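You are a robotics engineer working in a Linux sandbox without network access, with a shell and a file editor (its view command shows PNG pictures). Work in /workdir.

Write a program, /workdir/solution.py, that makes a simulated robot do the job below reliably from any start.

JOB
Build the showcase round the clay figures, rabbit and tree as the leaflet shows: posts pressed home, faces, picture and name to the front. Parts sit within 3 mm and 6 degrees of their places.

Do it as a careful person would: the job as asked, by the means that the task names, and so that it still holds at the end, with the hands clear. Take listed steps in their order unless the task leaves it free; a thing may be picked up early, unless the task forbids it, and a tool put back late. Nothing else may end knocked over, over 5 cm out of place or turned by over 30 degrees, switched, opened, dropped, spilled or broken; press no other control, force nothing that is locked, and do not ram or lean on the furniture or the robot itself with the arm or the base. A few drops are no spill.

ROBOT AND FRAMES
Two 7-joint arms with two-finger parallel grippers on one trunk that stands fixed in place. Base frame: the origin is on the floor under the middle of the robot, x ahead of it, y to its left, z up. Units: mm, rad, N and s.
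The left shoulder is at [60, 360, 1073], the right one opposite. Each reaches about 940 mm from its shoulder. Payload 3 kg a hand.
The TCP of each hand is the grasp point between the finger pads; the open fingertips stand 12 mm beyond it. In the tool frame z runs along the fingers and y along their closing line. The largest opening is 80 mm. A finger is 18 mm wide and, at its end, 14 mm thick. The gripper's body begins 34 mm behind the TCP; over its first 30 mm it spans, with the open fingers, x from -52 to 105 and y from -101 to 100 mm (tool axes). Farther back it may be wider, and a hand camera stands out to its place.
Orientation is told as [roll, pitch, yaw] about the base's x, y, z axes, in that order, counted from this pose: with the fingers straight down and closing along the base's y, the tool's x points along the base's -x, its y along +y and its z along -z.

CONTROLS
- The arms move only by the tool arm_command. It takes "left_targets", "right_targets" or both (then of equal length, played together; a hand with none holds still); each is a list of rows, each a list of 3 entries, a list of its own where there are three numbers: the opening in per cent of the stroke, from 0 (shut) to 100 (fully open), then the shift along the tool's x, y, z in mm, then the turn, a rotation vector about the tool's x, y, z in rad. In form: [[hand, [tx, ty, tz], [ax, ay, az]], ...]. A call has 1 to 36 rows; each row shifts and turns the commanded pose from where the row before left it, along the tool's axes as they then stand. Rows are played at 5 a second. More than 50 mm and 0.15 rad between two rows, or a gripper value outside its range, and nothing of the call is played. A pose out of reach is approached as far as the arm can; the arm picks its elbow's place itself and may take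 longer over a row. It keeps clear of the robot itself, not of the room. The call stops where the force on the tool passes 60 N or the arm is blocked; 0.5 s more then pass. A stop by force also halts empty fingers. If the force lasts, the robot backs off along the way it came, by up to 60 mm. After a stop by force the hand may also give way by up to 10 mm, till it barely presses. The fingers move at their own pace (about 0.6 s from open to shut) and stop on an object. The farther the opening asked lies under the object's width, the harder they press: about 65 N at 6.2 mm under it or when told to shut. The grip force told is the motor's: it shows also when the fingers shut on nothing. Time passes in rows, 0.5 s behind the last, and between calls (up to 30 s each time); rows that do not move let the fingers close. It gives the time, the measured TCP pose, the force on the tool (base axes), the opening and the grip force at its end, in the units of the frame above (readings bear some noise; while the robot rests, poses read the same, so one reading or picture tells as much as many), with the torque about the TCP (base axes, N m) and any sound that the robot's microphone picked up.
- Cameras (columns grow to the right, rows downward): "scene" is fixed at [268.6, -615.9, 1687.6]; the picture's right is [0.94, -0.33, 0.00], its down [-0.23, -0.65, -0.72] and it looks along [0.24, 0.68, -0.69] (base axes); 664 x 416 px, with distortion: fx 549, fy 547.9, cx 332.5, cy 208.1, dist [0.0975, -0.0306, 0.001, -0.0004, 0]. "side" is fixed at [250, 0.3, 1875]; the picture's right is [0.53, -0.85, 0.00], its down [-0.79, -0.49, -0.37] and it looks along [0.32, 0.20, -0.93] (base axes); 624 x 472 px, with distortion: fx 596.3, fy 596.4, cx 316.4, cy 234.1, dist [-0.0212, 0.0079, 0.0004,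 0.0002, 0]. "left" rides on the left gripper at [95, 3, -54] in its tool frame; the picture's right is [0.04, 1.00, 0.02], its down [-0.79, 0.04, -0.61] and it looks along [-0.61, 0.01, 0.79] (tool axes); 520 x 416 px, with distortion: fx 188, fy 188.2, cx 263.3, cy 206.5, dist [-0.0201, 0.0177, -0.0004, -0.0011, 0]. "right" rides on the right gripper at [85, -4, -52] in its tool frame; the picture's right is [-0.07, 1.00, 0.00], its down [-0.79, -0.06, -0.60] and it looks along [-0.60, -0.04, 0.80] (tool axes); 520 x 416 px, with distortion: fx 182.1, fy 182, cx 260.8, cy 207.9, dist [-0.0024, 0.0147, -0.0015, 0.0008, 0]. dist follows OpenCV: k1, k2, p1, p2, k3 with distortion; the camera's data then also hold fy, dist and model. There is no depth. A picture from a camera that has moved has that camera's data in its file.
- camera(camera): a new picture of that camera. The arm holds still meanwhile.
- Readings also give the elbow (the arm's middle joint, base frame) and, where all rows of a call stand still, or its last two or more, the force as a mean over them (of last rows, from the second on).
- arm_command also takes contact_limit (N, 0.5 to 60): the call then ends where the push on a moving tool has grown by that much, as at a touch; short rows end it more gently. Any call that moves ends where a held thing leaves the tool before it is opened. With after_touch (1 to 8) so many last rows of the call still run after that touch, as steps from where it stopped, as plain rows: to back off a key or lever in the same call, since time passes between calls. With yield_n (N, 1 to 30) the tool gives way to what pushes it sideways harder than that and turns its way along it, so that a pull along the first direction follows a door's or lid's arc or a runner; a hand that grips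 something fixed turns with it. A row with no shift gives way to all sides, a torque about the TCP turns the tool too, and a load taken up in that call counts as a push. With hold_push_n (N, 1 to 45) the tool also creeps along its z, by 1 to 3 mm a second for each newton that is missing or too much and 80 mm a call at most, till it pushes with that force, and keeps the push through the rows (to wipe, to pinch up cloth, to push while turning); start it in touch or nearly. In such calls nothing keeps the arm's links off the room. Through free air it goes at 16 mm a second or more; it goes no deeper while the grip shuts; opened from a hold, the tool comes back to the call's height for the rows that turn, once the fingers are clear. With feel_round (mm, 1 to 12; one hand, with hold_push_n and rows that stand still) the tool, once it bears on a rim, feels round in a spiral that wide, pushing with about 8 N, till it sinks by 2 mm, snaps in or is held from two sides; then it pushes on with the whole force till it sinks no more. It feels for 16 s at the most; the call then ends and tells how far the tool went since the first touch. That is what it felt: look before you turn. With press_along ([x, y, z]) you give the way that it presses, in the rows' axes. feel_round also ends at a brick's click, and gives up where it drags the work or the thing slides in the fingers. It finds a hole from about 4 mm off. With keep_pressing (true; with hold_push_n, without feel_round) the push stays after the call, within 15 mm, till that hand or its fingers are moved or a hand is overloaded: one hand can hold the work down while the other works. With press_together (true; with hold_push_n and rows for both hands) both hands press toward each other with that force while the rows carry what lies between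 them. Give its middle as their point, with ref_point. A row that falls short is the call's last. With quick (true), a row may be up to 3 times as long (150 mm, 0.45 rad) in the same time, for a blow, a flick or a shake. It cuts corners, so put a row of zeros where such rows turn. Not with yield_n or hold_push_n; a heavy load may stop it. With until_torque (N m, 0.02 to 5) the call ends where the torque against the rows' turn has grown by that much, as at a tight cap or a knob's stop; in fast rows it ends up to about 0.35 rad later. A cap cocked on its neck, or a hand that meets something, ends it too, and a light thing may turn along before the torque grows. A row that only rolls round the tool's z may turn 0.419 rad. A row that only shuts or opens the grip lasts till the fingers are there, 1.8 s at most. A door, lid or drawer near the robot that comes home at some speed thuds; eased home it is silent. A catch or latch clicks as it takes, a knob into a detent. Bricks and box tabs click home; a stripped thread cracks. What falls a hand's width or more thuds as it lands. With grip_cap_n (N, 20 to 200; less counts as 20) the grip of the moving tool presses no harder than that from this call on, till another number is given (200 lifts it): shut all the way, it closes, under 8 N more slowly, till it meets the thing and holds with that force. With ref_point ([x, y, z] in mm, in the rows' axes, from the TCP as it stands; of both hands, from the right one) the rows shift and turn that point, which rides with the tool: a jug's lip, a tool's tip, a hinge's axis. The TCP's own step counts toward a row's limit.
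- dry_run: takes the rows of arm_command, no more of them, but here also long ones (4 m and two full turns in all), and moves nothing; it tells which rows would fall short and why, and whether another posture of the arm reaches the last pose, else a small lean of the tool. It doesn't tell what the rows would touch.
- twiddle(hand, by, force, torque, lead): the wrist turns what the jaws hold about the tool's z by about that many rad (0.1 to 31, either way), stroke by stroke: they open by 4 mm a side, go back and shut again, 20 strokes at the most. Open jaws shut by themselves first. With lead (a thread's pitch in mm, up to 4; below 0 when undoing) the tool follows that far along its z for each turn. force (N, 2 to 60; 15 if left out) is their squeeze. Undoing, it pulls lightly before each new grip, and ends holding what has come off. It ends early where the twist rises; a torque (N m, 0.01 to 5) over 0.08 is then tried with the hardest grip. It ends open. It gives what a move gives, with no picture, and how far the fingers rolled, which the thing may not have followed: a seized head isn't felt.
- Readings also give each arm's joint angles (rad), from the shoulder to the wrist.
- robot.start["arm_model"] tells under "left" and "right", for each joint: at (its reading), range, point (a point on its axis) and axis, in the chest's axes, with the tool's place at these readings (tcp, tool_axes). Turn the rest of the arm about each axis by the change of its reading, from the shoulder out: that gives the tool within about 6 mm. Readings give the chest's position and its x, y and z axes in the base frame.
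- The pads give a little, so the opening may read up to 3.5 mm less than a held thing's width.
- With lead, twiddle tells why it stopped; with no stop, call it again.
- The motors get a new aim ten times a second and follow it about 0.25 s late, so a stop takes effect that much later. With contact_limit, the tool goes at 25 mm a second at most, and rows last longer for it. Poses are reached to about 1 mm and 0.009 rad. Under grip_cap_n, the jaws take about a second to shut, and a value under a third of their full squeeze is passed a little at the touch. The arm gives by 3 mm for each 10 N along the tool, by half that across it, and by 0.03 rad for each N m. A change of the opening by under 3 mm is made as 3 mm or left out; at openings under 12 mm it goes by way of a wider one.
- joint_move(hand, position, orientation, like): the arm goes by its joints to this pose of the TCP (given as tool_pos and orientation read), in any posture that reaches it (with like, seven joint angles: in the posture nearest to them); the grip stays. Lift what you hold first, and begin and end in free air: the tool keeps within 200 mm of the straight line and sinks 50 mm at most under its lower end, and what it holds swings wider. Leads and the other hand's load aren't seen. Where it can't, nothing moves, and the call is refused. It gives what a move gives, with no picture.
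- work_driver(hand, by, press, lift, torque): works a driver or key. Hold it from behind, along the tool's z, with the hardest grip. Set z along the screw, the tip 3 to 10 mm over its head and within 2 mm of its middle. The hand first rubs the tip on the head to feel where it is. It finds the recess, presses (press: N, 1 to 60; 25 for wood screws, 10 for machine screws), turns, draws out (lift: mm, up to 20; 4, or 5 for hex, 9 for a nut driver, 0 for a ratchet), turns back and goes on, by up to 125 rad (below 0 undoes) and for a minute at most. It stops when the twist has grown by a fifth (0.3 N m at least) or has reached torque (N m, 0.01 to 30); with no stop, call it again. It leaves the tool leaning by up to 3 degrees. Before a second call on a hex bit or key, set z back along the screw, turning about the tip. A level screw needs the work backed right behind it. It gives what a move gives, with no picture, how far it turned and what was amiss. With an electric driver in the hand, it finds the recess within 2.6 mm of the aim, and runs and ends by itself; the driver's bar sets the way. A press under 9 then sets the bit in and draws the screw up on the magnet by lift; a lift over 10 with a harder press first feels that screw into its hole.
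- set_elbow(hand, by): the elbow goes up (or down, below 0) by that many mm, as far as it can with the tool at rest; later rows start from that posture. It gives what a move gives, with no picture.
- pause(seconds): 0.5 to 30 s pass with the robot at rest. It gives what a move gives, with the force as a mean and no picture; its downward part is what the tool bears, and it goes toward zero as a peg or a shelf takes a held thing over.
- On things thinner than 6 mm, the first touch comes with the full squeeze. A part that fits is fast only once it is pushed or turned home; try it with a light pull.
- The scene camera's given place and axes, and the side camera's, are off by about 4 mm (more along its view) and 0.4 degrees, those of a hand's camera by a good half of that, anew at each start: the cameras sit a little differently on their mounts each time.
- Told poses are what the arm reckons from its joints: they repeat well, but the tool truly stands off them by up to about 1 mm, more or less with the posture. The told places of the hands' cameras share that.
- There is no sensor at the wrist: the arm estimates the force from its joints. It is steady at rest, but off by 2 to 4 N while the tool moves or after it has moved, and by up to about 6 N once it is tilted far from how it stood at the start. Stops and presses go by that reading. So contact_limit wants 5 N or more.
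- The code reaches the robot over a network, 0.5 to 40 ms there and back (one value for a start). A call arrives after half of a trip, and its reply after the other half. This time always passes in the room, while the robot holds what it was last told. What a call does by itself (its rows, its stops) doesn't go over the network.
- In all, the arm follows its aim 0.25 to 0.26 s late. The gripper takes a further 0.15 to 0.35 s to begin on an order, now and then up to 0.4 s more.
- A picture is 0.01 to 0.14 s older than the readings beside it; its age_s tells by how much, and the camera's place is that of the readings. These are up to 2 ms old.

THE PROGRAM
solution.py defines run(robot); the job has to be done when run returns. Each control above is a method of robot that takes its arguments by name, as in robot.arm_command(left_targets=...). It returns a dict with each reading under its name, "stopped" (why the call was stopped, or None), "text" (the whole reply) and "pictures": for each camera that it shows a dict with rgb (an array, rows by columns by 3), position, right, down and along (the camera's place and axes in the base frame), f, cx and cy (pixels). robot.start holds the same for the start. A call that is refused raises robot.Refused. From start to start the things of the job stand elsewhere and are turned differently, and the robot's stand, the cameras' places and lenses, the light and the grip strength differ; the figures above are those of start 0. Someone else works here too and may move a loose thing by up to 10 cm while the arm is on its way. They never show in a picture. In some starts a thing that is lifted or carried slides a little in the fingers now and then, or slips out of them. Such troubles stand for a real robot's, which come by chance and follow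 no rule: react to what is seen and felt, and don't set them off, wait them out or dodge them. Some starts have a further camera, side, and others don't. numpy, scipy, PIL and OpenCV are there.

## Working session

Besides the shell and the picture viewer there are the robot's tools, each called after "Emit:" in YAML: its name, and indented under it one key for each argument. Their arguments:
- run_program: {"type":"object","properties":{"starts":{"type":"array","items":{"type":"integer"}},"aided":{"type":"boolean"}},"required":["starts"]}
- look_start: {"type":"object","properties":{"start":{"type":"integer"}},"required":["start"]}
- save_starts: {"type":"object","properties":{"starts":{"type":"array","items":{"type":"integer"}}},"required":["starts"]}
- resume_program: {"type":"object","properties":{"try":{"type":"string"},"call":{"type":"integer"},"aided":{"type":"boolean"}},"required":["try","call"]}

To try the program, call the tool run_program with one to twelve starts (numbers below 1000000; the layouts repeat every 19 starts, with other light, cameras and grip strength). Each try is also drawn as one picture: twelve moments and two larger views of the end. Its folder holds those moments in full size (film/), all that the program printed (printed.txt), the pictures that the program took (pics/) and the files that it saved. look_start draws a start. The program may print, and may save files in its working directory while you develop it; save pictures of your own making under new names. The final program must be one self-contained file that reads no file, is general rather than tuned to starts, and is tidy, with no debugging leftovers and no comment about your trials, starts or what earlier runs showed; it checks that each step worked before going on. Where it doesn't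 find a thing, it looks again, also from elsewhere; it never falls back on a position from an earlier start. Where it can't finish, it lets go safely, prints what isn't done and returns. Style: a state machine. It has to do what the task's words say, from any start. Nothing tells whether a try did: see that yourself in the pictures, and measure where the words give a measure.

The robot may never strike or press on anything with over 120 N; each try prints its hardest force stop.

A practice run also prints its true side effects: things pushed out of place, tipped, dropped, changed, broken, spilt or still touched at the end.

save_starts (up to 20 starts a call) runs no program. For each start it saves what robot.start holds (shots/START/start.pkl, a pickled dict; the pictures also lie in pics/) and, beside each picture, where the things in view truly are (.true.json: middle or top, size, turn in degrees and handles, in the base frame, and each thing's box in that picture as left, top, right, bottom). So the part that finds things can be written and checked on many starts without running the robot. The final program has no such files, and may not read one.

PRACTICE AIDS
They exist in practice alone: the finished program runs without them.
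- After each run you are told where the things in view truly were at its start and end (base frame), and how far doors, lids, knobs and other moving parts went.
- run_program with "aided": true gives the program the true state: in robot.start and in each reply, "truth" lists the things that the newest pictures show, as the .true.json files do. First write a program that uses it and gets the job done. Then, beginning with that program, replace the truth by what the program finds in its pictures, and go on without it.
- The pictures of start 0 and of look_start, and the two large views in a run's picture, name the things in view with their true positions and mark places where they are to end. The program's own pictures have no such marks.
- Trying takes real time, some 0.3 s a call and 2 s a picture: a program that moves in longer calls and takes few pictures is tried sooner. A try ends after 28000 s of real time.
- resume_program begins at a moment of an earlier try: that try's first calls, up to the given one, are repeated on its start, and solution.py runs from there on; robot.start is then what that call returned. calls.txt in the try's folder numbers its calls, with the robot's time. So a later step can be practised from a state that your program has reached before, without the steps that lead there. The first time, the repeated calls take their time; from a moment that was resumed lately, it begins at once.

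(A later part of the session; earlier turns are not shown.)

Emit:
run_program:
  starts: [392,384,386,391,388,382]
  aided: true

```text
start 392: the program ran to its end; ended at 1128 s after 469 calls; force stops 0; side effects: none; picture: runs/022_start392/film.png
truly, at the start (base frame, mm): pink clay figure middle [821.0, -93.0, 793.0], turned -5.0 degrees; purple clay figure middle [691.0, 47.0, 793.0], turned 172.0 degrees; green clay tree middle [676.0, -13.0, 796.0], turned 155.0 degrees; white clay rabbit middle [672.0, 94.0, 779.0], turned -109.0 degrees; painted blue backdrop middle [817.0, 25.0, 805.0], turned -100.0 degrees; wide clear pane middle [863.0, 17.0, 805.0], turned -100.0 degrees; narrow clear pane middle [779.0, 32.0, 805.0], turned -100.0 degrees; narrow clear pane middle [737.0, 40.0, 805.0], turned -100.0 degrees; showcase lid middle [625.0, -344.0, 777.0], turned -80.0 degrees; gold name plate middle [736.0, -347.0, 771.0], turned 80.0 degrees; grooved corner post middle [804.0, -292.0, 816.0], turned -102.0 degrees; grooved corner post middle [797.0, -335.0, 816.0], turned 80.0 degrees; grooved corner post middle [789.0, -378.0, 816.0], turned 80.0 degrees; grooved corner post middle [781.0, -421.0, 816.0], turned 80.0 degrees; oblong showcase plinth middle [701.0, -142.0, 766.0], turned -100.0 degrees
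truly, at the end (base frame, mm): pink clay figure middle [710.0, -104.0, 810.0], turned -103.0 degrees; purple clay figure middle [703.0, -143.0, 810.0], turned -100.0 degrees; green clay tree middle [723.0, -189.0, 812.0], turned 155.0 degrees; white clay rabbit middle [682.0, -182.0, 796.0], turned -101.0 degrees; painted blue backdrop middle [816.0, 25.0, 805.0], turned -100.0 degrees; wide clear pane middle [865.0, 16.0, 805.0], turned -100.0 degrees; narrow clear pane middle [781.0, 32.0, 805.0], turned -100.0 degrees; narrow clear pane middle [738.0, 40.0, 805.0], turned -100.0 degrees; showcase lid middle [625.0, -344.0, 777.0], turned -80.0 degrees; gold name plate middle [736.0, -347.0, 771.0], turned 80.0 degrees; grooved corner post middle [770.0, -82.0, 823.0], turned -100.0 degrees; grooved corner post middle [677.0, -65.0, 823.0], turned 80.0 degrees; grooved corner post middle [802.0, -340.0, 777.0], turned -47.0 degrees; grooved corner post middle [745.0, -223.0, 823.0], turned 170.0 degrees; teal t-shirt middle [784.0, -661.0, 766.0], its own corners (two of the hem, then the upper outer ends) [[731.0, -675.0, 747.0], [789.0, -656.0, 746.0], [805.0, -728.0, 745.0], [762.0, -540.0, 746.0]], the middle of its top edge [835.0, -635.0, 746.0], 22% lying open; blue doll boot middle [951.0, 550.0, 769.0], turned -88.0 degrees
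Setback: the post has slid in the fingers
Setback: the post was not found
Setback: there is no room to take the post
Setback: there is no room to take the post
Setback: there is no room to take the post
Setback: there is no room to take the post
Setback: there is no room to take the post
Setback: there is no room to take the post
Not done: post, backdrop, narrow pane, narrow pane, wide pane, lid, name plate
cpu 387 calls 469 shots 161

start 384: the program ran to its end; ended at 1067 s after 555 calls; force stops 0; side effects: none; picture: runs/022_start384/film.png
truly, at the start (base frame, mm): pink clay figure middle [831.0, 207.0, 792.0], turned 39.0 degrees; purple clay figure middle [651.0, 342.0, 792.0], turned -155.0 degrees; green clay tree middle [617.0, 249.0, 794.0], turned 174.0 degrees; white clay rabbit middle [622.0, 294.0, 778.0], turned 76.0 degrees; painted blue backdrop middle [775.0, 308.0, 803.0], turned -88.0 degrees; wide clear pane middle [817.0, 309.0, 803.0], turned -88.0 degrees; narrow clear pane middle [733.0, 306.0, 803.0], turned -88.0 degrees; narrow clear pane middle [691.0, 305.0, 803.0], turned -88.0 degrees; showcase lid middle [655.0, -87.0, 775.0], turned -66.0 degrees; gold name plate middle [769.0, -67.0, 769.0], turned 92.0 degrees; grooved corner post middle [824.0, 0.0, 813.0], turned 92.0 degrees; grooved corner post middle [825.0, -43.0, 813.0], turned 92.0 degrees; grooved corner post middle [826.0, -86.0, 813.0], turned -91.0 degrees; grooved corner post middle [827.0, -129.0, 813.0], turned 92.0 degrees
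truly, at the end (base frame, mm): pink clay figure middle [698.0, 165.0, 807.0], turned -86.0 degrees; purple clay figure middle [700.0, 126.0, 807.0], turned -88.0 degrees; green clay tree middle [730.0, 87.0, 810.0], turned -151.0 degrees; white clay rabbit middle [688.0, 85.0, 794.0], turned -86.0 degrees; painted blue backdrop middle [753.0, 128.0, 821.0], turned -87.0 degrees; wide clear pane middle [819.0, 309.0, 803.0], turned -88.0 degrees; narrow clear pane middle [732.0, 239.0, 810.0], turned -84.0 degrees; narrow clear pane middle [710.0, 56.0, 821.0], turned 3.0 degrees; showcase lid middle [655.0, -86.0, 775.0], turned -66.0 degrees; gold name plate middle [769.0, -67.0, 769.0], turned 92.0 degrees; grooved corner post middle [663.0, 54.0, 821.0], turned -177.0 degrees; grooved corner post middle [657.0, 194.0, 821.0], turned 93.0 degrees; grooved corner post middle [757.0, 58.0, 821.0], turned -88.0 degrees; grooved corner post middle [750.0, 199.0, 821.0], turned 93.0 degrees; apple doll arm middle [797.0, 550.0, 764.0], turned -88.0 degrees; pink doll bodice middle [808.0, 624.0, 768.0], turned -88.0 degrees
Setback: the left arm did not get there (stopped in row 5 (left hand): the held thing left the tool; the commanded pose is now the measured one)
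Setback: the narrow pane was not found
Setback: the narrow pane was not found
Setback: the narrow pane was not found
Setback: the narrow pane was not found
Setback: the narrow pane was not found
Not done: narrow pane, wide pane, lid, name plate
cpu 74 calls 555 shots 188

start 386: the program ran to its end; ended at 703 s after 340 calls; force stops 0; side effects: none; picture: runs/022_start386/film.png
truly, at the start (base frame, mm): pink clay figure middle [607.0, 228.0, 795.0], turned 159.0 degrees; purple clay figure middle [632.0, 160.0, 795.0], turned 11.0 degrees; green clay tree middle [620.0, 105.0, 797.0], turned 169.0 degrees; white clay rabbit middle [835.0, 67.0, 780.0], turned 36.0 degrees; painted blue backdrop middle [823.0, 171.0, 807.0], turned -91.0 degrees; wide clear pane middle [775.0, 173.0, 807.0], turned -91.0 degrees; narrow clear pane middle [731.0, 174.0, 807.0], turned -91.0 degrees; narrow clear pane middle [686.0, 175.0, 807.0], turned -91.0 degrees; showcase lid middle [638.0, -245.0, 777.0], turned -113.0 degrees; gold name plate middle [749.0, -234.0, 771.0], turned 89.0 degrees; grooved corner post middle [812.0, -164.0, 818.0], turned 89.0 degrees; grooved corner post middle [811.0, -211.0, 818.0], turned 5.0 degrees; grooved corner post middle [810.0, -258.0, 818.0], turned 89.0 degrees; grooved corner post middle [809.0, -304.0, 818.0], turned 89.0 degrees; oblong showcase plinth middle [678.0, -23.0, 766.0], turned -91.0 degrees; apple doll arm middle [803.0, 388.0, 764.0], turned -91.0 degrees
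truly, at the end (base frame, mm): pink clay figure middle [683.0, 19.0, 812.0], turned -90.0 degrees; purple clay figure middle [681.0, -24.0, 812.0], turned -91.0 degrees; green clay tree middle [712.0, -69.0, 814.0], turned -132.0 degrees; white clay rabbit middle [665.0, -69.0, 797.0], turned -90.0 degrees; painted blue backdrop middle [824.0, 171.0, 807.0], turned -91.0 degrees; wide clear pane middle [775.0, 173.0, 807.0], turned -91.0 degrees; narrow clear pane middle [733.0, 174.0, 807.0], turned -91.0 degrees; narrow clear pane middle [687.0, 175.0, 807.0], turned -91.0 degrees; showcase lid middle [638.0, -245.0, 777.0], turned -113.0 degrees; gold name plate middle [749.0, -234.0, 771.0], turned 89.0 degrees; grooved corner post middle [641.0, 53.0, 827.0], turned 89.0 degrees; grooved corner post middle [637.0, -99.0, 827.0], turned -1.0 degrees; grooved corner post middle [739.0, -101.0, 827.0], turned 88.0 degrees; grooved corner post middle [808.0, -237.0, 777.0], turned 11.0 degrees; oblong showcase plinth middle [680.0, -24.0, 766.0], turned -91.0 degrees; showcase work board middle [709.0, -29.0, 756.0], turned -91.0 degrees
me and self.bench.inspect(part):
                      ~~~~~~~~~~~~~~~~~~^^^^^^
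  File "solution.py", line 1635, in inspect
    if not self.locate(part, shots):
           ~~~~~~~~~~~^^^^^^^^^^^^^
  File "solution.py", line 1628, in locate
    match = max(match, self.search(part, shots, part.middle(part.frame), 0, []), key=lambda each: each[0])
                       ~~~~~~~~~~~^^^^^^^^^^^^^^^^^^^^^^^^^^^^^^^^^^^^^^^^^^^^^
  File "solution.py", line 2038, in _logged_search
    t0 = time.process_time(); s, f = _search(self, thing, *a)
                                     ~~~~~~~^^^^^^^^^^^^^^^^^
  File "solution.py", line 1603, in search
    for match in thing.matches(board, shots, self.tiles(thing, near, reach, barred, lying), lying)]
                 ~~~~~~~~~~~~~^^^^^^^^^^^^^^^^^^^^^^^^^^^^^^^^^^^^^^^^^^^^^^^^^^^^^^^^^^^^^^^^^^^^
  File "solution.py", line 1140, in matches
    return [measure(frame, shots) for score, frame in peaks[:5 if fallen else 8] if score > 0.7 * peaks[0][0]]
            ~~~~~~~^^^^^^^^^^^^^^
  File "solution.py", line 2014, in measure
    try: score, out = old(self, frame, shots)
                      ~~~^^^^^^^^^^^^^^^^^^^^
  File "solution.py", line 1117, in measure_fallen
    frame = self.best_of(frames, shots, shifts, coarse=step > 2)[1]
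            ~~~~~~~~~~~~^^^^^^^^^^^^^^^^^^^^^^^^^^^^^^^^^^^^^^^^
  File "solution.py", line 1092, in best_of
    scores = np.array([(judge or self.score)(frame, shots, shifts, coarse) for frame in frames])
                       ~~~~~~~~~~~~~~~~~~~~~^^^^^^^^^^^^^^^^^^^^^^^^^^^^^^
  File "solution.py", line 1085, in score
    return self.edge_score(frame, shots, shifts, coarse)
           ~~~~~~~~~~~~~~~^^^^^^^^^^^^^^^^^^^^^^^^^^^^^^
  File "solution.py", line 1079, in edge_score
    votes, count = np.sum([edge_votes(shot, frame.edges(rows), shifts, self.blur if coarse else 1.3)
                           ~~~~~~~~~~^^^^^^^^^^^^^^^^^^^^^^^^^^^^^^^^^^^^^^^^^^^^^^^^^^^^^^^^^^^^^^^
  File "solution.py", line 210, in edge_votes
    step = shot.sample(pixels - width * across, light) - shot.sample(pixels + width * across, light)
           ~~~~~~~~~~~^^^^^^^^^^^^^^^^^^^^^^^^^^^^^^^^
  File "solution.py", line 156, in sample
    out = cv2.remap(image, padded.reshape(-1, 1024, 2), None, cv2.INTER_CUBIC, borderMode=cv2.BORDER_REPLICATE)
cv2.error: OpenCV(4.12.0) /io/opencv/modules/imgproc/src/imgwarp.cpp:1703: error: (-215:Assertion failed) !_map1.empty() in function 'remap'

cpu 113 calls 340 shots 105

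start 391: the program ran to its end; ended at 1213 s after 635 calls; force stops 0; side effects: none; picture: runs/022_start391/film.png
truly, at the start (base frame, mm): pink clay figure middle [829.0, 0.0, 786.0], turned 97.0 degrees; purple clay figure middle [719.0, 171.0, 786.0], turned 73.0 degrees; green clay tree middle [674.0, 76.0, 788.0], turned 172.0 degrees; white clay rabbit middle [700.0, 129.0, 772.0], turned -112.0 degrees; painted blue backdrop middle [831.0, 102.0, 797.0], turned -102.0 degrees; wide clear pane middle [877.0, 92.0, 797.0], turned -102.0 degrees; narrow clear pane middle [793.0, 110.0, 797.0], turned -102.0 degrees; narrow clear pane middle [751.0, 119.0, 797.0], turned -102.0 degrees; showcase lid middle [635.0, -245.0, 769.0], turned 86.0 degrees; gold name plate middle [739.0, -270.0, 763.0], turned 78.0 degrees; grooved corner post middle [809.0, -216.0, 808.0], turned 78.0 degrees; grooved corner post middle [800.0, -259.0, 808.0], turned 78.0 degrees; grooved corner post middle [790.0, -302.0, 808.0], turned 78.0 degrees; grooved corner post middle [781.0, -345.0, 808.0], turned 78.0 degrees; oblong showcase plinth middle [710.0, -63.0, 758.0], turned -102.0 degrees; showcase work board middle [737.0, -74.0, 750.0], turned -102.0 degrees
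truly, at the end (base frame, mm): pink clay figure middle [722.0, -32.0, 802.0], turned -103.0 degrees; purple clay figure middle [714.0, -72.0, 802.0], turned -104.0 degrees; green clay tree middle [733.0, -120.0, 804.0], turned -175.0 degrees; white clay rabbit middle [690.0, -110.0, 788.0], turned -103.0 degrees; painted blue backdrop middle [802.0, 66.0, 806.0], turned -127.0 degrees; wide clear pane middle [879.0, 91.0, 797.0], turned -102.0 degrees; narrow clear pane middle [787.0, 111.0, 797.0], turned -102.0 degrees; narrow clear pane middle [753.0, 118.0, 797.0], turned -102.0 degrees; showcase lid middle [635.0, -245.0, 769.0], turned 86.0 degrees; gold name plate middle [739.0, -270.0, 763.0], turned 78.0 degrees; grooved corner post middle [659.0, -134.0, 816.0], turned 78.0 degrees; grooved corner post middle [689.0, 7.0, 816.0], turned 78.0 degrees; grooved corner post middle [783.0, -14.0, 816.0], turned 168.0 degrees; grooved corner post middle [752.0, -154.0, 816.0], turned 78.0 degrees; teal t-shirt middle [778.0, -584.0, 758.0], its own corners (two of the hem, then the upper outer ends) [[724.0, -596.0, 739.0], [783.0, -579.0, 738.0], [797.0, -651.0, 737.0], [759.0, -462.0, 738.0]], the middle of its top edge [830.0, -559.0, 738.0], 22% lying open; folded teal t-shirt middle [667.0, -831.0, 767.0], turned -101.0 degrees
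Setback: the backdrop did not go in
Setback: the backdrop was not found
Setback: the backdrop was not found
Setback: the backdrop was not found
Setback: the backdrop was not found
Setback: the backdrop was not found
Not done: backdrop, narrow pane, narrow pane, wide pane, lid, name plate
cpu 95 calls 635 shots 201

start 388: the program ran to its end; ended at 1528 s after 795 calls; force stops 0; side effects: none; picture: runs/022_start388/film.png
truly, at the start (base frame, mm): pink clay figure middle [491.0, 448.0, 792.0], turned -114.0 degrees; purple clay figure middle [519.0, 378.0, 792.0], turned -66.0 degrees; green clay tree middle [513.0, 324.0, 794.0], turned 41.0 degrees; white clay rabbit middle [709.0, 309.0, 778.0], turned 67.0 degrees; painted blue backdrop middle [705.0, 416.0, 804.0], turned -81.0 degrees; wide clear pane middle [663.0, 409.0, 804.0], turned -81.0 degrees; narrow clear pane middle [620.0, 403.0, 804.0], turned -81.0 degrees; narrow clear pane middle [577.0, 396.0, 804.0], turned -81.0 degrees; showcase lid middle [586.0, 3.0, 776.0], turned 115.0 degrees; gold name plate middle [704.0, 28.0, 769.0], turned 99.0 degrees; grooved corner post middle [750.0, 103.0, 814.0], turned 100.0 degrees; grooved corner post middle [757.0, 59.0, 814.0], turned 11.0 degrees; grooved corner post middle [764.0, 16.0, 814.0], turned 99.0 degrees; grooved corner post middle [770.0, -28.0, 814.0], turned 99.0 degrees; oblong showcase plinth middle [603.0, 211.0, 765.0], turned -81.0 degrees; teal t-shirt middle [851.0, -252.0, 764.0], its own corners (two of the hem, then the upper outer ends) [[805.0, -282.0, 746.0], [854.0, -245.0, 744.0], [893.0, -308.0, 744.0], [790.0, -145.0, 744.0]], the middle of its top edge [891.0, -210.0, 744.0], 22%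 lying open
truly, at the end (base frame, mm): purple clay figure middle [608.0, 216.0, 808.0], turned -83.0 degrees; green clay tree middle [642.0, 178.0, 810.0], turned 67.0 degrees; white clay rabbit middle [599.0, 172.0, 794.0], turned -82.0 degrees; painted blue backdrop middle [663.0, 222.0, 822.0], turned -83.0 degrees; wide clear pane middle [568.0, 211.0, 822.0], turned -83.0 degrees; narrow clear pane middle [606.0, 288.0, 822.0], turned 7.0 degrees; narrow clear pane middle [624.0, 146.0, 822.0], turned 7.0 degrees; showcase lid middle [616.0, 217.0, 883.0], turned -83.0 degrees; gold name plate middle [592.0, 2.0, 776.0], turned 83.0 degrees; grooved corner post middle [654.0, 294.0, 822.0], turned 97.0 degrees; grooved corner post middle [559.0, 282.0, 822.0], turned 7.0 degrees; grooved corner post middle [672.0, 152.0, 822.0], turned -173.0 degrees; grooved corner post middle [577.0, 140.0, 822.0], turned 97.0 degrees; apple doll arm middle [652.0, 641.0, 764.0], turned -81.0 degrees; red hat flower middle [734.0, 603.0, 760.0], turned -81.0 degrees; pink doll bodice middle [653.0, 718.0, 768.0], turned -81.0 degrees
Setback: the name plate seems to have been moved
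Setback: the plinth seems to have been moved
Setback: the name plate did not go in
Not done: name plate
cpu 79 calls 795 shots 199

start 382: the program ran to its end; ended at 973 s after 507 calls; force stops 0; side effects: none; picture: runs/022_start382/film.png
truly, at the start (base frame, mm): pink clay figure middle [626.0, 174.0, 803.0], turned -98.0 degrees; purple clay figure middle [736.0, -48.0, 803.0], turned -7.0 degrees; green clay tree middle [570.0, 86.0, 805.0], turned -29.0 degrees; white clay rabbit middle [578.0, 140.0, 788.0], turned -27.0 degrees; painted blue backdrop middle [741.0, 109.0, 816.0], turned -102.0 degrees; wide clear pane middle [786.0, 100.0, 816.0], turned -102.0 degrees; narrow clear pane middle [696.0, 119.0, 816.0], turned -102.0 degrees; narrow clear pane middle [651.0, 128.0, 816.0], turned -102.0 degrees; showcase lid middle [511.0, -272.0, 785.0], turned 98.0 degrees; gold name plate middle [638.0, -289.0, 779.0], turned 78.0 degrees; grooved corner post middle [713.0, -232.0, 827.0], turned 79.0 degrees; grooved corner post middle [704.0, -278.0, 827.0], turned 85.0 degrees; grooved corner post middle [694.0, -324.0, 827.0], turned -94.0 degrees; grooved corner post middle [684.0, -371.0, 827.0], turned 78.0 degrees; apple doll arm middle [810.0, 322.0, 771.0], turned -102.0 degrees; red hat flower middle [872.0, 260.0, 767.0], turned -102.0 degrees
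truly, at the end (base frame, mm): pink clay figure middle [617.0, -26.0, 821.0], turned -102.0 degrees; purple clay figure middle [610.0, -68.0, 821.0], turned -102.0 degrees; green clay tree middle [630.0, -118.0, 823.0], turned -91.0 degrees; white clay rabbit middle [584.0, -110.0, 805.0], turned -102.0 degrees; painted blue backdrop middle [667.0, -81.0, 835.0], turned -102.0 degrees; wide clear pane middle [567.0, -59.0, 835.0], turned -102.0 degrees; narrow clear pane middle [601.0, -145.0, 835.0], turned -12.0 degrees; narrow clear pane middle [633.0, 6.0, 835.0], turned -12.0 degrees; showcase lid middle [618.0, -70.0, 901.0], turned 78.0 degrees; gold name plate middle [545.0, -55.0, 791.0], turned -103.0 degrees; grooved corner post middle [651.0, -156.0, 835.0], turned 78.0 degrees; grooved corner post middle [583.0, 16.0, 835.0], turned 78.0 degrees; grooved corner post middle [551.0, -134.0, 835.0], turned -102.0 degrees; grooved corner post middle [683.0, -5.0, 835.0], turned 78.0 degrees; teal t-shirt middle [677.0, -589.0, 772.0], its own corners (two of the hem, then the upper outer ends) [[624.0, -601.0, 753.0], [683.0, -584.0, 752.0], [697.0, -656.0, 751.0], [659.0, -467.0, 751.0]], the middle of its top edge [729.0, -564.0, 752.0], 22% lying open; folded teal t-shirt middle [567.0, -836.0, 781.0], turned -101.0 degrees
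The showcase is built.
cpu 74 calls 507 shots 147
```

```bash
cd /workdir
cat dev/tr.sh; grep -n "!!" runs/022_start{392,384,386,391,388}/trace.txt | cut -c1-220
```

```text
#!/bin/bash
# tr.sh START FROM TO [grep -v pattern]
d=$(ls -d /workdir/runs/*_start$1 | tail -1); [ -d /workdir/runs/$1 ] && d=/workdir/runs/$1
awk -v a=$2 -v b=$3 '{n=substr($1,2)+0; if(n>=a&&n<=b) print}' $d/trace.txt | grep -v -E "^#[0-9]+ (CHOOSE|NEXT_PART|CARRY|INSERT|RELEASE|GRIP|LIFT|ALIGN|APPROACH|CHECK|PRESS)|${4:-xxxx}" | sed -e 's/  */ /g' -e 's/stopped in row/stop/' | cut -c1-150
runs/022_start392/trace.txt:190:#256 !! Setback: the post has slid in the fingers
runs/022_start392/trace.txt:227:#313 !! Setback: the post was not found
runs/022_start392/trace.txt:244:#337 !! Setback: there is no room to take the post
runs/022_start392/trace.txt:285:#385 !! Setback: there is no room to take the post
runs/022_start392/trace.txt:299:#404 !! Setback: there is no room to take the post
runs/022_start392/trace.txt:313:#423 !! Setback: there is no room to take the post
runs/022_start392/trace.txt:327:#442 !! Setback: there is no room to take the post
runs/022_start392/trace.txt:341:#461 !! Setback: there is no room to take the post
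runs/022_start392/trace.txt:351:#469 !! Not done: post, backdrop, narrow pane, narrow pane, wide pane, lid, name plate
runs/022_start392/trace.txt:352:#469 !! cpu 387 calls 469 shots 161
runs/022_start384/trace.txt:299:#378 !! Setback: the left arm did not get there (stopped in row 5 (left hand): the held thing left the tool; the commanded pose is now the measured one)
runs/022_start384/trace.txt:309:#401 !! Setback: the narrow pane was not found
runs/022_start384/trace.txt:322:#437 !! Setback: the narrow pane was not found
runs/022_start384/trace.txt:335:#474 !! Setback: the narrow pane was not found
runs/022_start384/trace.txt:350:#519 !! Setback: the narrow pane was not found
runs/022_start384/trace.txt:361:#547 !! Setback: the narrow pane was not found
runs/022_start384/trace.txt:367:#555 !! Not done: narrow pane, wide pane, lid, name plate
runs/022_start384/trace.txt:368:#555 !! cpu 74 calls 555 shots 188
runs/022_start386/trace.txt:242:#317 !! Setback: the post slipped out of the fingers
runs/022_start386/trace.txt:256:#340 !! cpu 113 calls 340 shots 105
runs/022_start391/trace.txt:320:#412 !! Setback: the backdrop did not go in
runs/022_start391/trace.txt:350:#464 !! Setback: the backdrop was not found
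runs/022_start391/trace.txt:368:#504 !! Setback: the backdrop was not found
runs/022_start391/trace.txt:386:#545 !! Setback: the backdrop was not found
runs/022_start391/trace.txt:404:#586 !! Setback: the backdrop was not found
runs/022_start391/trace.txt:422:#627 !! Setback: the backdrop was not found
runs/022_start391/trace.txt:432:#635 !! Not done: backdrop, narrow pane, narrow pane, wide pane, lid, name plate
runs/022_start391/trace.txt:433:#635 !! cpu 95 calls 635 shots 201
runs/022_start388/trace.txt:411:#527 !! Setback: the name plate seems to have been moved
runs/022_start388/trace.txt:453:#585 !! Setback: the plinth seems to have been moved
runs/022_start388/trace.txt:594:#781 !! Setback: the name plate did not go in
runs/022_start388/trace.txt:602:#795 !! Not done: name plate
runs/022_start388/trace.txt:603:#795 !! cpu 79 calls 795 shots 199
```

```bash
cd /workdir && dev/tr.sh 392 225 340; echo ------; dev/tr.sh 386 295 340
```

```text
#227 held post s0.53 shift [-0.07 -0. 0.42] turn [-0.06 0.01 -0. ] (135.8 135.5 55.7) y-1.5 t0.1 | true (136.7 136.0 46.9) y-2 t0
#227 opening 15.2 of 15.2 force 25
#228 opening 15.2 of 15.2 force 25
#229 held post s0.55 shift [0.33 0.01 0.09] turn [-0.05 0.36 0. ] (-74.3 60.3 59.8) y0.1 t0.4 | true (-74.4 60.8 50.0) y0 t0
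#229 measure plinth 1 s0.73 (0.3 0.4 0.1) y0.0 t0.0 d0.5 | true (0.6 0.4 0.6) y0 t0
#231 play 7.0 h14.14 [-75.13 60.24 115.47] F [0.6 0.1 1. ] g 15.2 
#232 play 15.0 h-0.36 [-75.22 60.75 100.21] F [-1.5 1.8 0. ] g 15.2 snap stop 13
#239 measure plinth 2 s0.70 (-0.0 0.8 -0.1) y0.1 t0.1 d0.5 | true (0.6 0.4 0.6) y0 t0
#239 measure post 2 s0.63 (-74.9 60.9 21.9) y-0.3 t0.0 d0.3 | true (-74.3 60.8 12.1) y0 t0
#239 SCAN 
#243 measure post 2 s0.64 (273.9 135.4 13.3) y-1.7 t0.1 d0.5 | true (274.8 135.1 3.8) y-180 t0
#243 measure post 2 s0.60 (227.7 135.3 13.6) y-2.2 t0.4 d0.4 | true (228.8 135.4 3.8) y-180 t0
#243 INSPECT post t=485
#247 measure post 2 s0.60 (228.0 135.1 13.5) y0.3 t0.1 d0.4 | true (228.8 135.4 3.8) y-180 t0
#248 plan right (0, 0, 78) yaw 90 pitch -0.15 goal (75.0 -39.1 22.0) y0.1 t0.0 room [ 7.82 35.13] slack [ 73. 182.] twist [0.64 0.35]
#253 opening 15.2 of 15.2 force 25
#256 held post s0.52 shift [-5.06 -0.01 30.76] turn [ 0.06 -9.15 0.02] (214.5 135.1 23.2) y0.4 t9.2 | true (228.8 135.4 11.1) y-180 t0
#256 !! Setback: the post has slid in the fingers
#256 RECOVER 
#260 play 7.0 h5.62 [223.56 135.05 138.28] F [-1. 2.1 -0.1] g 14.4 
#261 play 15.0 h0.42 [220.56 137.5 132.81] F [-1.5 -0.3 0.3] g 14.4 stop 10
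#262 play 15.0 h-0.28 [220.75 137.64 132.07] F [-0.4 0.9 -0.7] g 14.4 stop 7 
#264 play 15.0 h-1.18 [222.88 137.06 131.13] F [ 1.2 0.5 -1.5] g 14.4 stop 9 
#265 play 15.0 h-1.88 [223.47 136.2 130.39] F [-0.7 -0.6 0. ] g 14.4 stop 6 
#267 play 15.0 h-3.28 [219.51 137.42 128.92] F [-0.1 0.1 0.6] g 14.6 stop 10
#268 play 15.0 h-6.38 [218.83 138.79 125.65] F [-2.5 0.8 2.9] g 14.6 stop 9 
#269 play 15.0 h-6.58 [218.61 138.86 125.44] F [-1.3 -0.2 -0.2] g 14.6 stop 7 
#272 REVIEW 
#276 measure plinth 2 s0.71 (-0.2 -0.2 0.2) y0.0 t0.0 d1.0 | true (0.6 0.4 0.6) y0 t0
#276 measure rabbit 2 s0.66 (44.6 -11.6 16.9) y-1.3 t0.0 d1.7 | true (45.6 -11.8 17.4) y-1 t0
#276 measure tree 2 s0.63 (44.5 31.8 16.9) y-1.0 t0.0 d0.7 | true (45.2 31.9 17.4) y-105 t0
#276 measure pink figure 2 s0.62 (-42.1 1.6 16.9) y-2.2 t0.0 d0.2 | true (-41.4 2.5 17.4) y-3 t0
#276 measure purple figure 2 s0.66 (-0.1 2.1 17.0) y0.4 t0.0 d0.3 | true (1.3 2.7 17.4) y0 t0
#276 SCAN 
#280 measure post 2 s0.64 (274.4 136.1 12.8) y-1.8 t0.1 d0.9 | true (274.8 135.1 3.8) y-180 t0
#280 measure post 2 s0.11 (233.9 136.9 13.3) y2.1 t0.2 d5.9 | true (274.8 135.1 3.8) y-180 t0
#280 search post s0.30 (140.2 171.4 -2.1) y-2.1 t0.1 cpu 2 | LIES t90 err [35.6 38.8 23. ]
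#284 measure post 2 s0.19 (235.4 145.5 15.6) y-4.0 t0.2 d12.3 | true (274.8 135.1 3.8) y-180 t0
#284 search post s0.26 (225.7 -95.2 10.0) y-2.2 t0.4 cpu 1 | true (274.8 135.1 3.8) y-180 t0
#288 measure post 2 s0.00 (235.3 130.0 13.5) y-3.1 t0.1 d8.5 | true (274.8 135.1 3.8) y-180 t0
#288 search post s0.39 (4.0 77.5 32.7) y4.0 t0.4 cpu 1 | true (-74.3 60.8 12.1) y0 t0
#292 measure post 2 s0.15 (7.9 81.8 32.4) y1.8 t0.4 d5.5 | true (-74.3 60.8 12.1) y0 t0
#292 search post s0.27 (170.2 117.6 23.6) y6.3 t0.2 cpu 2 | LIES t90 err [-19.9 19.9 47.4]
#297 measure post 2 s0.14 (-1.3 81.1 31.8) y2.5 t0.4 d6.2 | true (-74.8 58.3 12.1) y0 t0
#297 search post s0.32 (-88.5 -44.0 31.8) y10.3 t0.1 cpu 1 | true (-74.7 -40.7 12.1) y-180 t0
#301 measure post 2 s0.12 (6.0 73.8 32.7) y1.5 t0.3 d4.0 | true (-74.8 58.3 12.1) y0 t0
#301 search post s0.33 (-72.7 94.8 10.9) y0.6 t0.0 cpu 1 | true (-74.8 58.3 12.1) y0 t0
#305 measure post 2 s0.24 (1.7 73.9 32.5) y4.4 t0.9 d4.2 | true (-74.8 58.3 12.1) y0 t0
#305 search post s0.29 (164.8 117.7 24.4) y5.3 t0.0 cpu 1 | LIES t90 err [-17.7 22.6 48.4]
#309 measure post 2 s0.18 (10.9 71.9 33.2) y2.4 t0.3 d8.5 | true (-74.8 58.3 12.1) y0 t0
#309 search post s0.28 (-93.5 -45.8 9.7) y-4.9 t0.2 cpu 1 | true (-74.7 -40.7 12.1) y-180 t0
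#309 INSPECT post t=608
#313 measure post 2 s0.16 (-1.1 77.2 33.1) y7.1 t0.3 d4.9 | true (-74.8 58.3 12.1) y0 t0
#313 search post s0.15 (-5.0 90.5 8.7) y0.2 t0.1 cpu 0 | true (-74.8 58.3 12.1) y0 t0
#313 !! Setback: the post was not found
#313 RECOVER 
#316 REVIEW 
#320 measure plinth 2 s0.71 (-0.2 -0.1 0.0) y-0.0 t0.0 d0.1 | true (0.0 -1.4 0.7) y0 t0
#320 measure rabbit 2 s0.64 (44.5 -11.8 17.0) y-0.4 t0.0 d1.4 | true (44.8 -13.4 17.5) y-1 t0
#320 measure tree 2 s0.61 (44.1 31.1 17.0) y0.1 t0.0 d0.8 | true (44.3 30.2 17.5) y-105 t0
#320 measure pink figure 2 s0.61 (-42.2 1.6 17.0) y-1.0 t0.0 d0.3 | true (-41.8 0.5 17.4) y-3 t0
#320 measure purple figure 2 s0.64 (-0.1 1.7 17.1) y0.3 t0.0 d0.2 | true (0.7 0.9 17.4) y0 t0
#320 SCAN 
#325 measure post 2 s0.63 (274.5 136.2 12.6) y-2.2 t0.1 d0.3 | true (274.8 135.1 3.8) y-180 t0
#325 search post s0.62 (234.3 136.3 21.0) y83.9 t89.9 cpu 45 | LIES t90 err [-0.1 1.4 -1.6]
#329 search lid s0.69 (222.5 -40.8 9.4) y20.7 t0.2 cpu 6 | true (224.0 -40.8 10.2) y20 t0
#329 search name plate s0.69 (204.8 74.5 5.7) y-0.9 t0.1 cpu 5 | true (206.5 74.7 2.7) y-180 t0
#329 INSPECT post t=676
#337 fallen post 4 s0.71 (234.8 135.7 21.6) y83.8 t90.0 d1.0 | LIES t90 err [-0.6 1. -1. ]
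#337 search post s0.71 (234.8 135.7 21.6) y83.8 t90.0 cpu 2 | LIES t90 err [-0.6 1. -1. ]
#337 !! Setback: there is no room to take the post
#337 RECOVER 
#340 REVIEW 
------
#300 measure plinth 2 s0.70 (0.5 1.3 0.3) y0.4 t0.0 d0.4 | true (0.3 2.1 0.1) y0 t0
#300 measure post 2 s0.62 (-74.6 -38.9 22.4) y-0.2 t0.1 d0.7 | true (-74.6 -38.0 13.0) y-180 t0
#300 SCAN 
#304 measure post 2 s0.64 (274.4 135.5 13.2) y-2.1 t0.5 d0.3 | true (273.0 135.4 3.9) y-180 t0
#304 INSPECT post t=600
#308 measure post 2 s0.57 (273.9 134.8 13.5) y-1.2 t0.4 d1.0 | true (273.0 135.4 3.9) y-180 t0
#309 plan right (0, 0, 78) yaw 90 pitch 0.30 goal (-74.9 60.8 22.0) y0.4 t0.0 room [52.59 9.41] slack [61. 40.] twist [0.67 0.23]
#314 opening 16.2 of 16.3 force 40
#315 play 30 h31.36 [273.57 134.76 131.26] F [ 1.2 -1.6 -1.7] g 0.0 stop 9 (right hand): the held thing left the tool; the commanded pose is now the m
#317 !! Setback: the post slipped out of the fingers
#317 RECOVER 
#320 REVIEW 
#324 measure plinth 2 s0.68 (0.4 1.3 0.2) y0.3 t0.0 d0.2 | true (0.3 2.1 0.1) y0 t0
#324 measure rabbit 2 s0.62 (44.8 -10.9 17.0) y1.7 t0.0 d0.7 | true (44.9 -11.7 17.8) y1 t0
#324 measure tree 2 s0.61 (44.6 34.0 17.0) y-0.7 t0.0 d0.6 | true (43.9 34.6 17.8) y-41 t0
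#324 measure pink figure 2 s0.61 (-41.9 4.0 17.0) y1.6 t0.0 d0.9 | true (-42.1 4.1 17.9) y1 t0
#324 measure purple figure 2 s0.62 (0.5 3.1 17.1) y0.6 t0.0 d0.2 | true (0.3 3.1 17.8) y0 t0
#324 SCAN 
#328 search post s0.51 (9.1 -157.0 -0.7) y-178.9 t73.8 cpu 47 | true (75.1 -38.5 12.8) y90 t0
#332 search lid s0.66 (218.9 -34.4 9.5) y158.5 t0.2 cpu 6 | true (218.8 -34.3 10.8) y-22 t0
#332 search name plate s0.68 (205.6 75.4 5.0) y-0.6 t0.1 cpu 5 | true (205.4 74.7 2.9) y-180 t0
#332 INSPECT post t=677
#340 fallen post 4 s0.16 (14.4 -149.3 -23.2) y-179.0 t64.7 d24.8 | true (75.1 -38.5 12.8) y90 t0
#340 !! cpu 113 calls 340 shots 105
```

```bash
cd /workdir && dev/tr.sh 384 355 402; echo ------; dev/tr.sh 391 322 415
```

```text
#355 play 7.0 h0.11 [ 71.99 15.26 112.43] F [0.1 0.3 2. ] g 2.8 
#358 SCAN 
#362 measure narrow pane 2 s0.00 (-197.6 -3.5 3.0) y0.5 t6.2 d3.6 blue -0.29 | true (-194.1 48.5 2.6) y0 t5
#362 search narrow pane s0.39 (-195.2 45.1 3.2) y0.1 t4.6 cpu 1 | true (-194.1 48.5 2.6) y0 t5
#362 INSPECT narrow pane t=711
#368 measure narrow pane 3 s0.38 (-195.3 44.6 3.1) y-0.1 t5.1 d0.5 blue -0.19 | true (-194.1 48.5 2.6) y0 t5
#369 plan left (np.float64(12.5), 0, 90) yaw -90 pitch 0.00 goal (-78.3 11.8 22.0) y91.3 t0.0 room [45.83 7.5 ] slack [133. 133.] twist [-0.66 1.08]
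#374 opening 2.8 of 3.0 force 25
#377 held narrow pane s0.00 shift [-0. 0. -0.] turn [0. 0. 0.] (-195.0 44.7 45.9) y-0.1 t0.0 | true (-194.3 44.3 45.5) y0 t0
#377 opening 2.8 of 3.0 force 25
#378 play None h125.76 [-183.29 45.18 246.65] F [-1.7 -0.6 -0.4] g 0.0 stop 5 (left hand): the held thing left the tool; the commanded pose is now the
#378 !! Setback: the left arm did not get there (stop 5 (left hand): the held thing left the tool; the commanded pose is now the measured one)
#378 RECOVER 
#381 REVIEW 
#385 measure plinth 2 s0.59 (-3.4 3.7 0.2) y1.1 t0.0 d0.3 | true (-2.6 4.2 -0.5) y1 t0
#385 SCAN 
#389 search narrow pane s0.20 (-167.7 164.5 -12.1) y3.2 t0.5 cpu 1 | LIES t69 err [110.5 45.6 -20.9]
#393 search narrow pane s0.32 (4.5 23.5 21.9) y0.5 t0.5 cpu 1 | true (72.8 14.8 22.0) y91 t0
#393 INSPECT narrow pane t=760
#401 measure narrow pane 4 s0.20 (8.1 27.6 21.8) y-3.2 t1.1 d5.1 blue -0.44 | true (72.8 14.8 22.0) y91 t0
#401 search narrow pane s0.19 (7.9 28.9 21.8) y-3.3 t0.4 cpu 0 | true (72.8 14.8 22.0) y91 t0
#401 !! Setback: the narrow pane was not found
#401 RECOVER 
------
#323 play 7.0 h13.85 [-75.07 64.04 115.68] F [-1.5 1.2 -1.3] g 15.3 
#324 play 15.0 h7.25 [-75.48 64.49 108.76] F [-1.8 2.1 -0.6] g 15.3 stop 10
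#325 play 15.0 h7.25 [-75.51 64.59 108.76] F [-1.4 1.6 0.1] g 15.3 stop 7 
#327 play 15.0 h7.25 [-74.86 64.08 108.76] F [-2.3 2.7 0.8] g 15.3 stop 9 
#328 play 15.0 h7.35 [-74.72 64.43 108.87] F [-2.7 2.9 1.6] g 15.3 stop 8 
#330 play 15.0 h7.15 [-75.65 64.77 108.66] F [-0.1 0.9 -0.6] g 15.3 stop 9 
#331 play 15.0 h6.95 [-75.64 65.2 108.45] F [ 0. 0.7 -1.1] g 15.3 stop 7 
#333 play 15.0 h0.05 [-76.33 64.41 101.22] F [-3.7 -0.9 12. ] g 15.3 
#334 play 30 h-6.95 [-77.92 65.36 93.88] F [-1. 0.9 4.1] g 15.3 snap stop 14
#341 measure plinth 2 s0.70 (-0.9 3.4 -0.0) y1.0 t0.1 d0.6 | true (-0.6 3.5 -0.3) y1 t0
#341 measure post 2 s0.57 (-77.1 62.2 21.7) y91.2 t0.1 d0.4 | true (-77.3 62.2 11.2) y-89 t0
#341 SCAN 
#346 search backdrop s0.63 (-195.2 90.0 3.6) y-0.0 t4.9 cpu 1 | true (-195.0 85.9 2.4) y0 t5
#346 INSPECT backdrop t=680
#352 measure backdrop 3 s0.67 (-195.5 90.8 2.7) y-0.1 t5.1 d1.1 front 0.83 blue 0.58 | true (-195.0 85.9 2.4) y0 t5
#353 plan left (np.float64(-50.0), 0, 90) yaw 90 pitch -0.75 goal (-2.0 63.4 22.0) y1.0 t0.0 room [4.56 4.82] slack [31. 17.] twist [2.3 2.66]
#358 opening 5.9 of 3.0 force 18
#361 held backdrop s0.00 shift [-0. 0. 0.] turn [0. 0. 0.] (-195.0 108.9 48.0) y-0.3 t16.0 | true (-193.9 95.8 47.4) y0 t16
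#361 opening 2.9 of 3.0 force 30
#362 opening 2.9 of 3.0 force 29
#363 held backdrop s0.00 shift [-0. 0. 0.] turn [0. 0. 0.] (-1.3 63.4 149.3) y1.0 t0.1 | true (0.4 63.3 148.9) y1 t0
#363 measure plinth 1 s0.63 (-0.9 3.5 0.2) y1.0 t0.0 d0.2 | true (-0.7 3.1 0.3) y1 t0
#365 play 7.0 h99.19 [-51.44 62.42 216.9 ] F [-0.2 0.6 0.6] g 2.9 
#366 play 7.0 h92.79 [-52.87 63.08 210.2 ] F [-1.9 1.6 0.8] g 2.9 stop 7 
#367 play 7.0 h92.09 [-52.72 62.9 209.47] F [-3.3 1.7 -0.9] g 2.9 stop 5 
#369 play 7.0 h93.29 [-51.12 62.92 210.73] F [-1.3 2.6 1.4] g 2.9 stop 5 
#370 play 7.0 h77.79 [-52.56 63.14 194.5 ] F [0.8 3.7 0.4] g 2.9 stop 12
#371 play 7.0 h75.99 [-53.37 63.4 192.61] F [-2.8 2.8 -0.1] g 2.9 stop 5 
#372 play 7.0 h75.49 [-53.06 63.46 192.09] F [-2.7 0.2 1.3] g 2.9 stop 4 
#374 play 7.0 h75.69 [-52.26 65.24 192.3 ] F [-3.2 -0.8 -0.4] g 2.9 stop 5 
#375 play 7.0 h73.59 [-51.92 65.63 190.1 ] F [-2.3 1.2 -0.1] g 2.9 stop 4 
#376 play 7.0 h62.69 [-52.76 65.56 178.69] F [-1.9 0.8 -0.3] g 2.9 stop 8 
#377 play 7.0 h57.09 [-52.77 65.13 172.82] F [-0.7 0.3 -0.5] g 2.9 stop 6 
#378 play 7.0 h53.29 [-53.15 65.37 168.85] F [-1.5 0.5 2.3] g 2.9 stop 5 
#379 play 7.0 h39.39 [-54.33 66.4 154.29] F [-0.8 0.2 0.5] g 2.9 stop 10
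#381 play 7.0 h38.59 [-52.56 64.1 153.45] F [ 0. -1.9 0.3] g 2.9 stop 7 
#382 play 7.0 h38.59 [-52.93 64.34 153.45] F [-2.2 -2. 2.4] g 2.9 stop 4 
#384 play 7.0 h38.79 [-52.31 62.44 153.66] F [-1.7 0.6 1.9] g 2.9 stop 5 
#385 play 7.0 h35.29 [-51.84 62.75 150. ] F [-1.2 -1.7 2.7] g 2.9 stop 5 
#386 play 7.0 h35.19 [-51.84 62.75 149.89] F [-1.3 -1.9 3.1] g 2.9 stop 4 
#388 play 7.0 h32.09 [-50.26 62.87 146.65] F [ 0.4 -1.6 0.9] g 2.9 stop 8 
#389 play 7.0 h31.59 [-50.1 62.59 146.13] F [-0.8 0.6 1.2] g 2.9 stop 5 
#391 play 7.0 h31.39 [-49.77 64.58 145.92] F [-1.9 0.4 0.4] g 2.9 stop 6 
#392 play 7.0 h31.09 [-49.73 64.91 145.6 ] F [-4.4 0.5 2.1] g 2.9 stop 4 
#394 play 7.0 h30.49 [-50.5 65.5 144.97] F [-2.5 -2.1 -0.4] g 2.9 stop 6 
#395 play 7.0 h30.29 [-50.6 65.47 144.76] F [-3. -1.8 0.8] g 2.9 stop 4 
#397 play 7.0 h32.69 [-53.14 64.83 147.28] F [-2.1 -0.7 0.7] g 2.9 stop 5 
#398 play 7.0 h30.99 [-52.53 64.96 145.5 ] F [-1.4 -3. 1.3] g 2.9 stop 5 
#399 play 7.0 h30.59 [-52.78 65.12 145.08] F [-1.7 -3.5 2.2] g 2.9 stop 5 
#401 play 7.0 h31.49 [-54.93 63.16 146.02] F [-2.6 -0.6 1.2] g 2.9 stop 5 
#402 play 7.0 h29.59 [-53.63 63.12 144.03] F [-0.7 -2.9 2.1] g 2.9 stop 5 
#403 play 7.0 h29.29 [-53.69 62.89 143.72] F [-1.3 -2.5 0.7] g 2.9 stop 4 
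#405 play 7.0 h30.69 [-54.3 60.73 145.18] F [-2.1 -0.9 2.3] g 2.9 stop 5 
#406 play 7.0 h30.29 [-54.12 60.87 144.77] F [-3.3 -1.2 0.1] g 2.9 stop 5 
#408 play 7.0 h27.09 [-52.45 60.05 141.41] F [-2.9 -0.1 2.7] g 2.9 stop 7 
#409 play 7.0 h26.89 [-52.3 59.87 141.21] F [-1.7 1.9 2.4] g 2.9 stop 5 
#411 play 7.0 h24.19 [-50.61 60.98 138.38] F [-2.7 0.3 0.5] g 2.9 stop 7 
#412 play 7.0 h23.99 [-50.59 60.87 138.17] F [-3.4 0.6 0.6] g 2.9 stop 5 
#412 !! Setback: the backdrop did not go in
#412 RECOVER 
```

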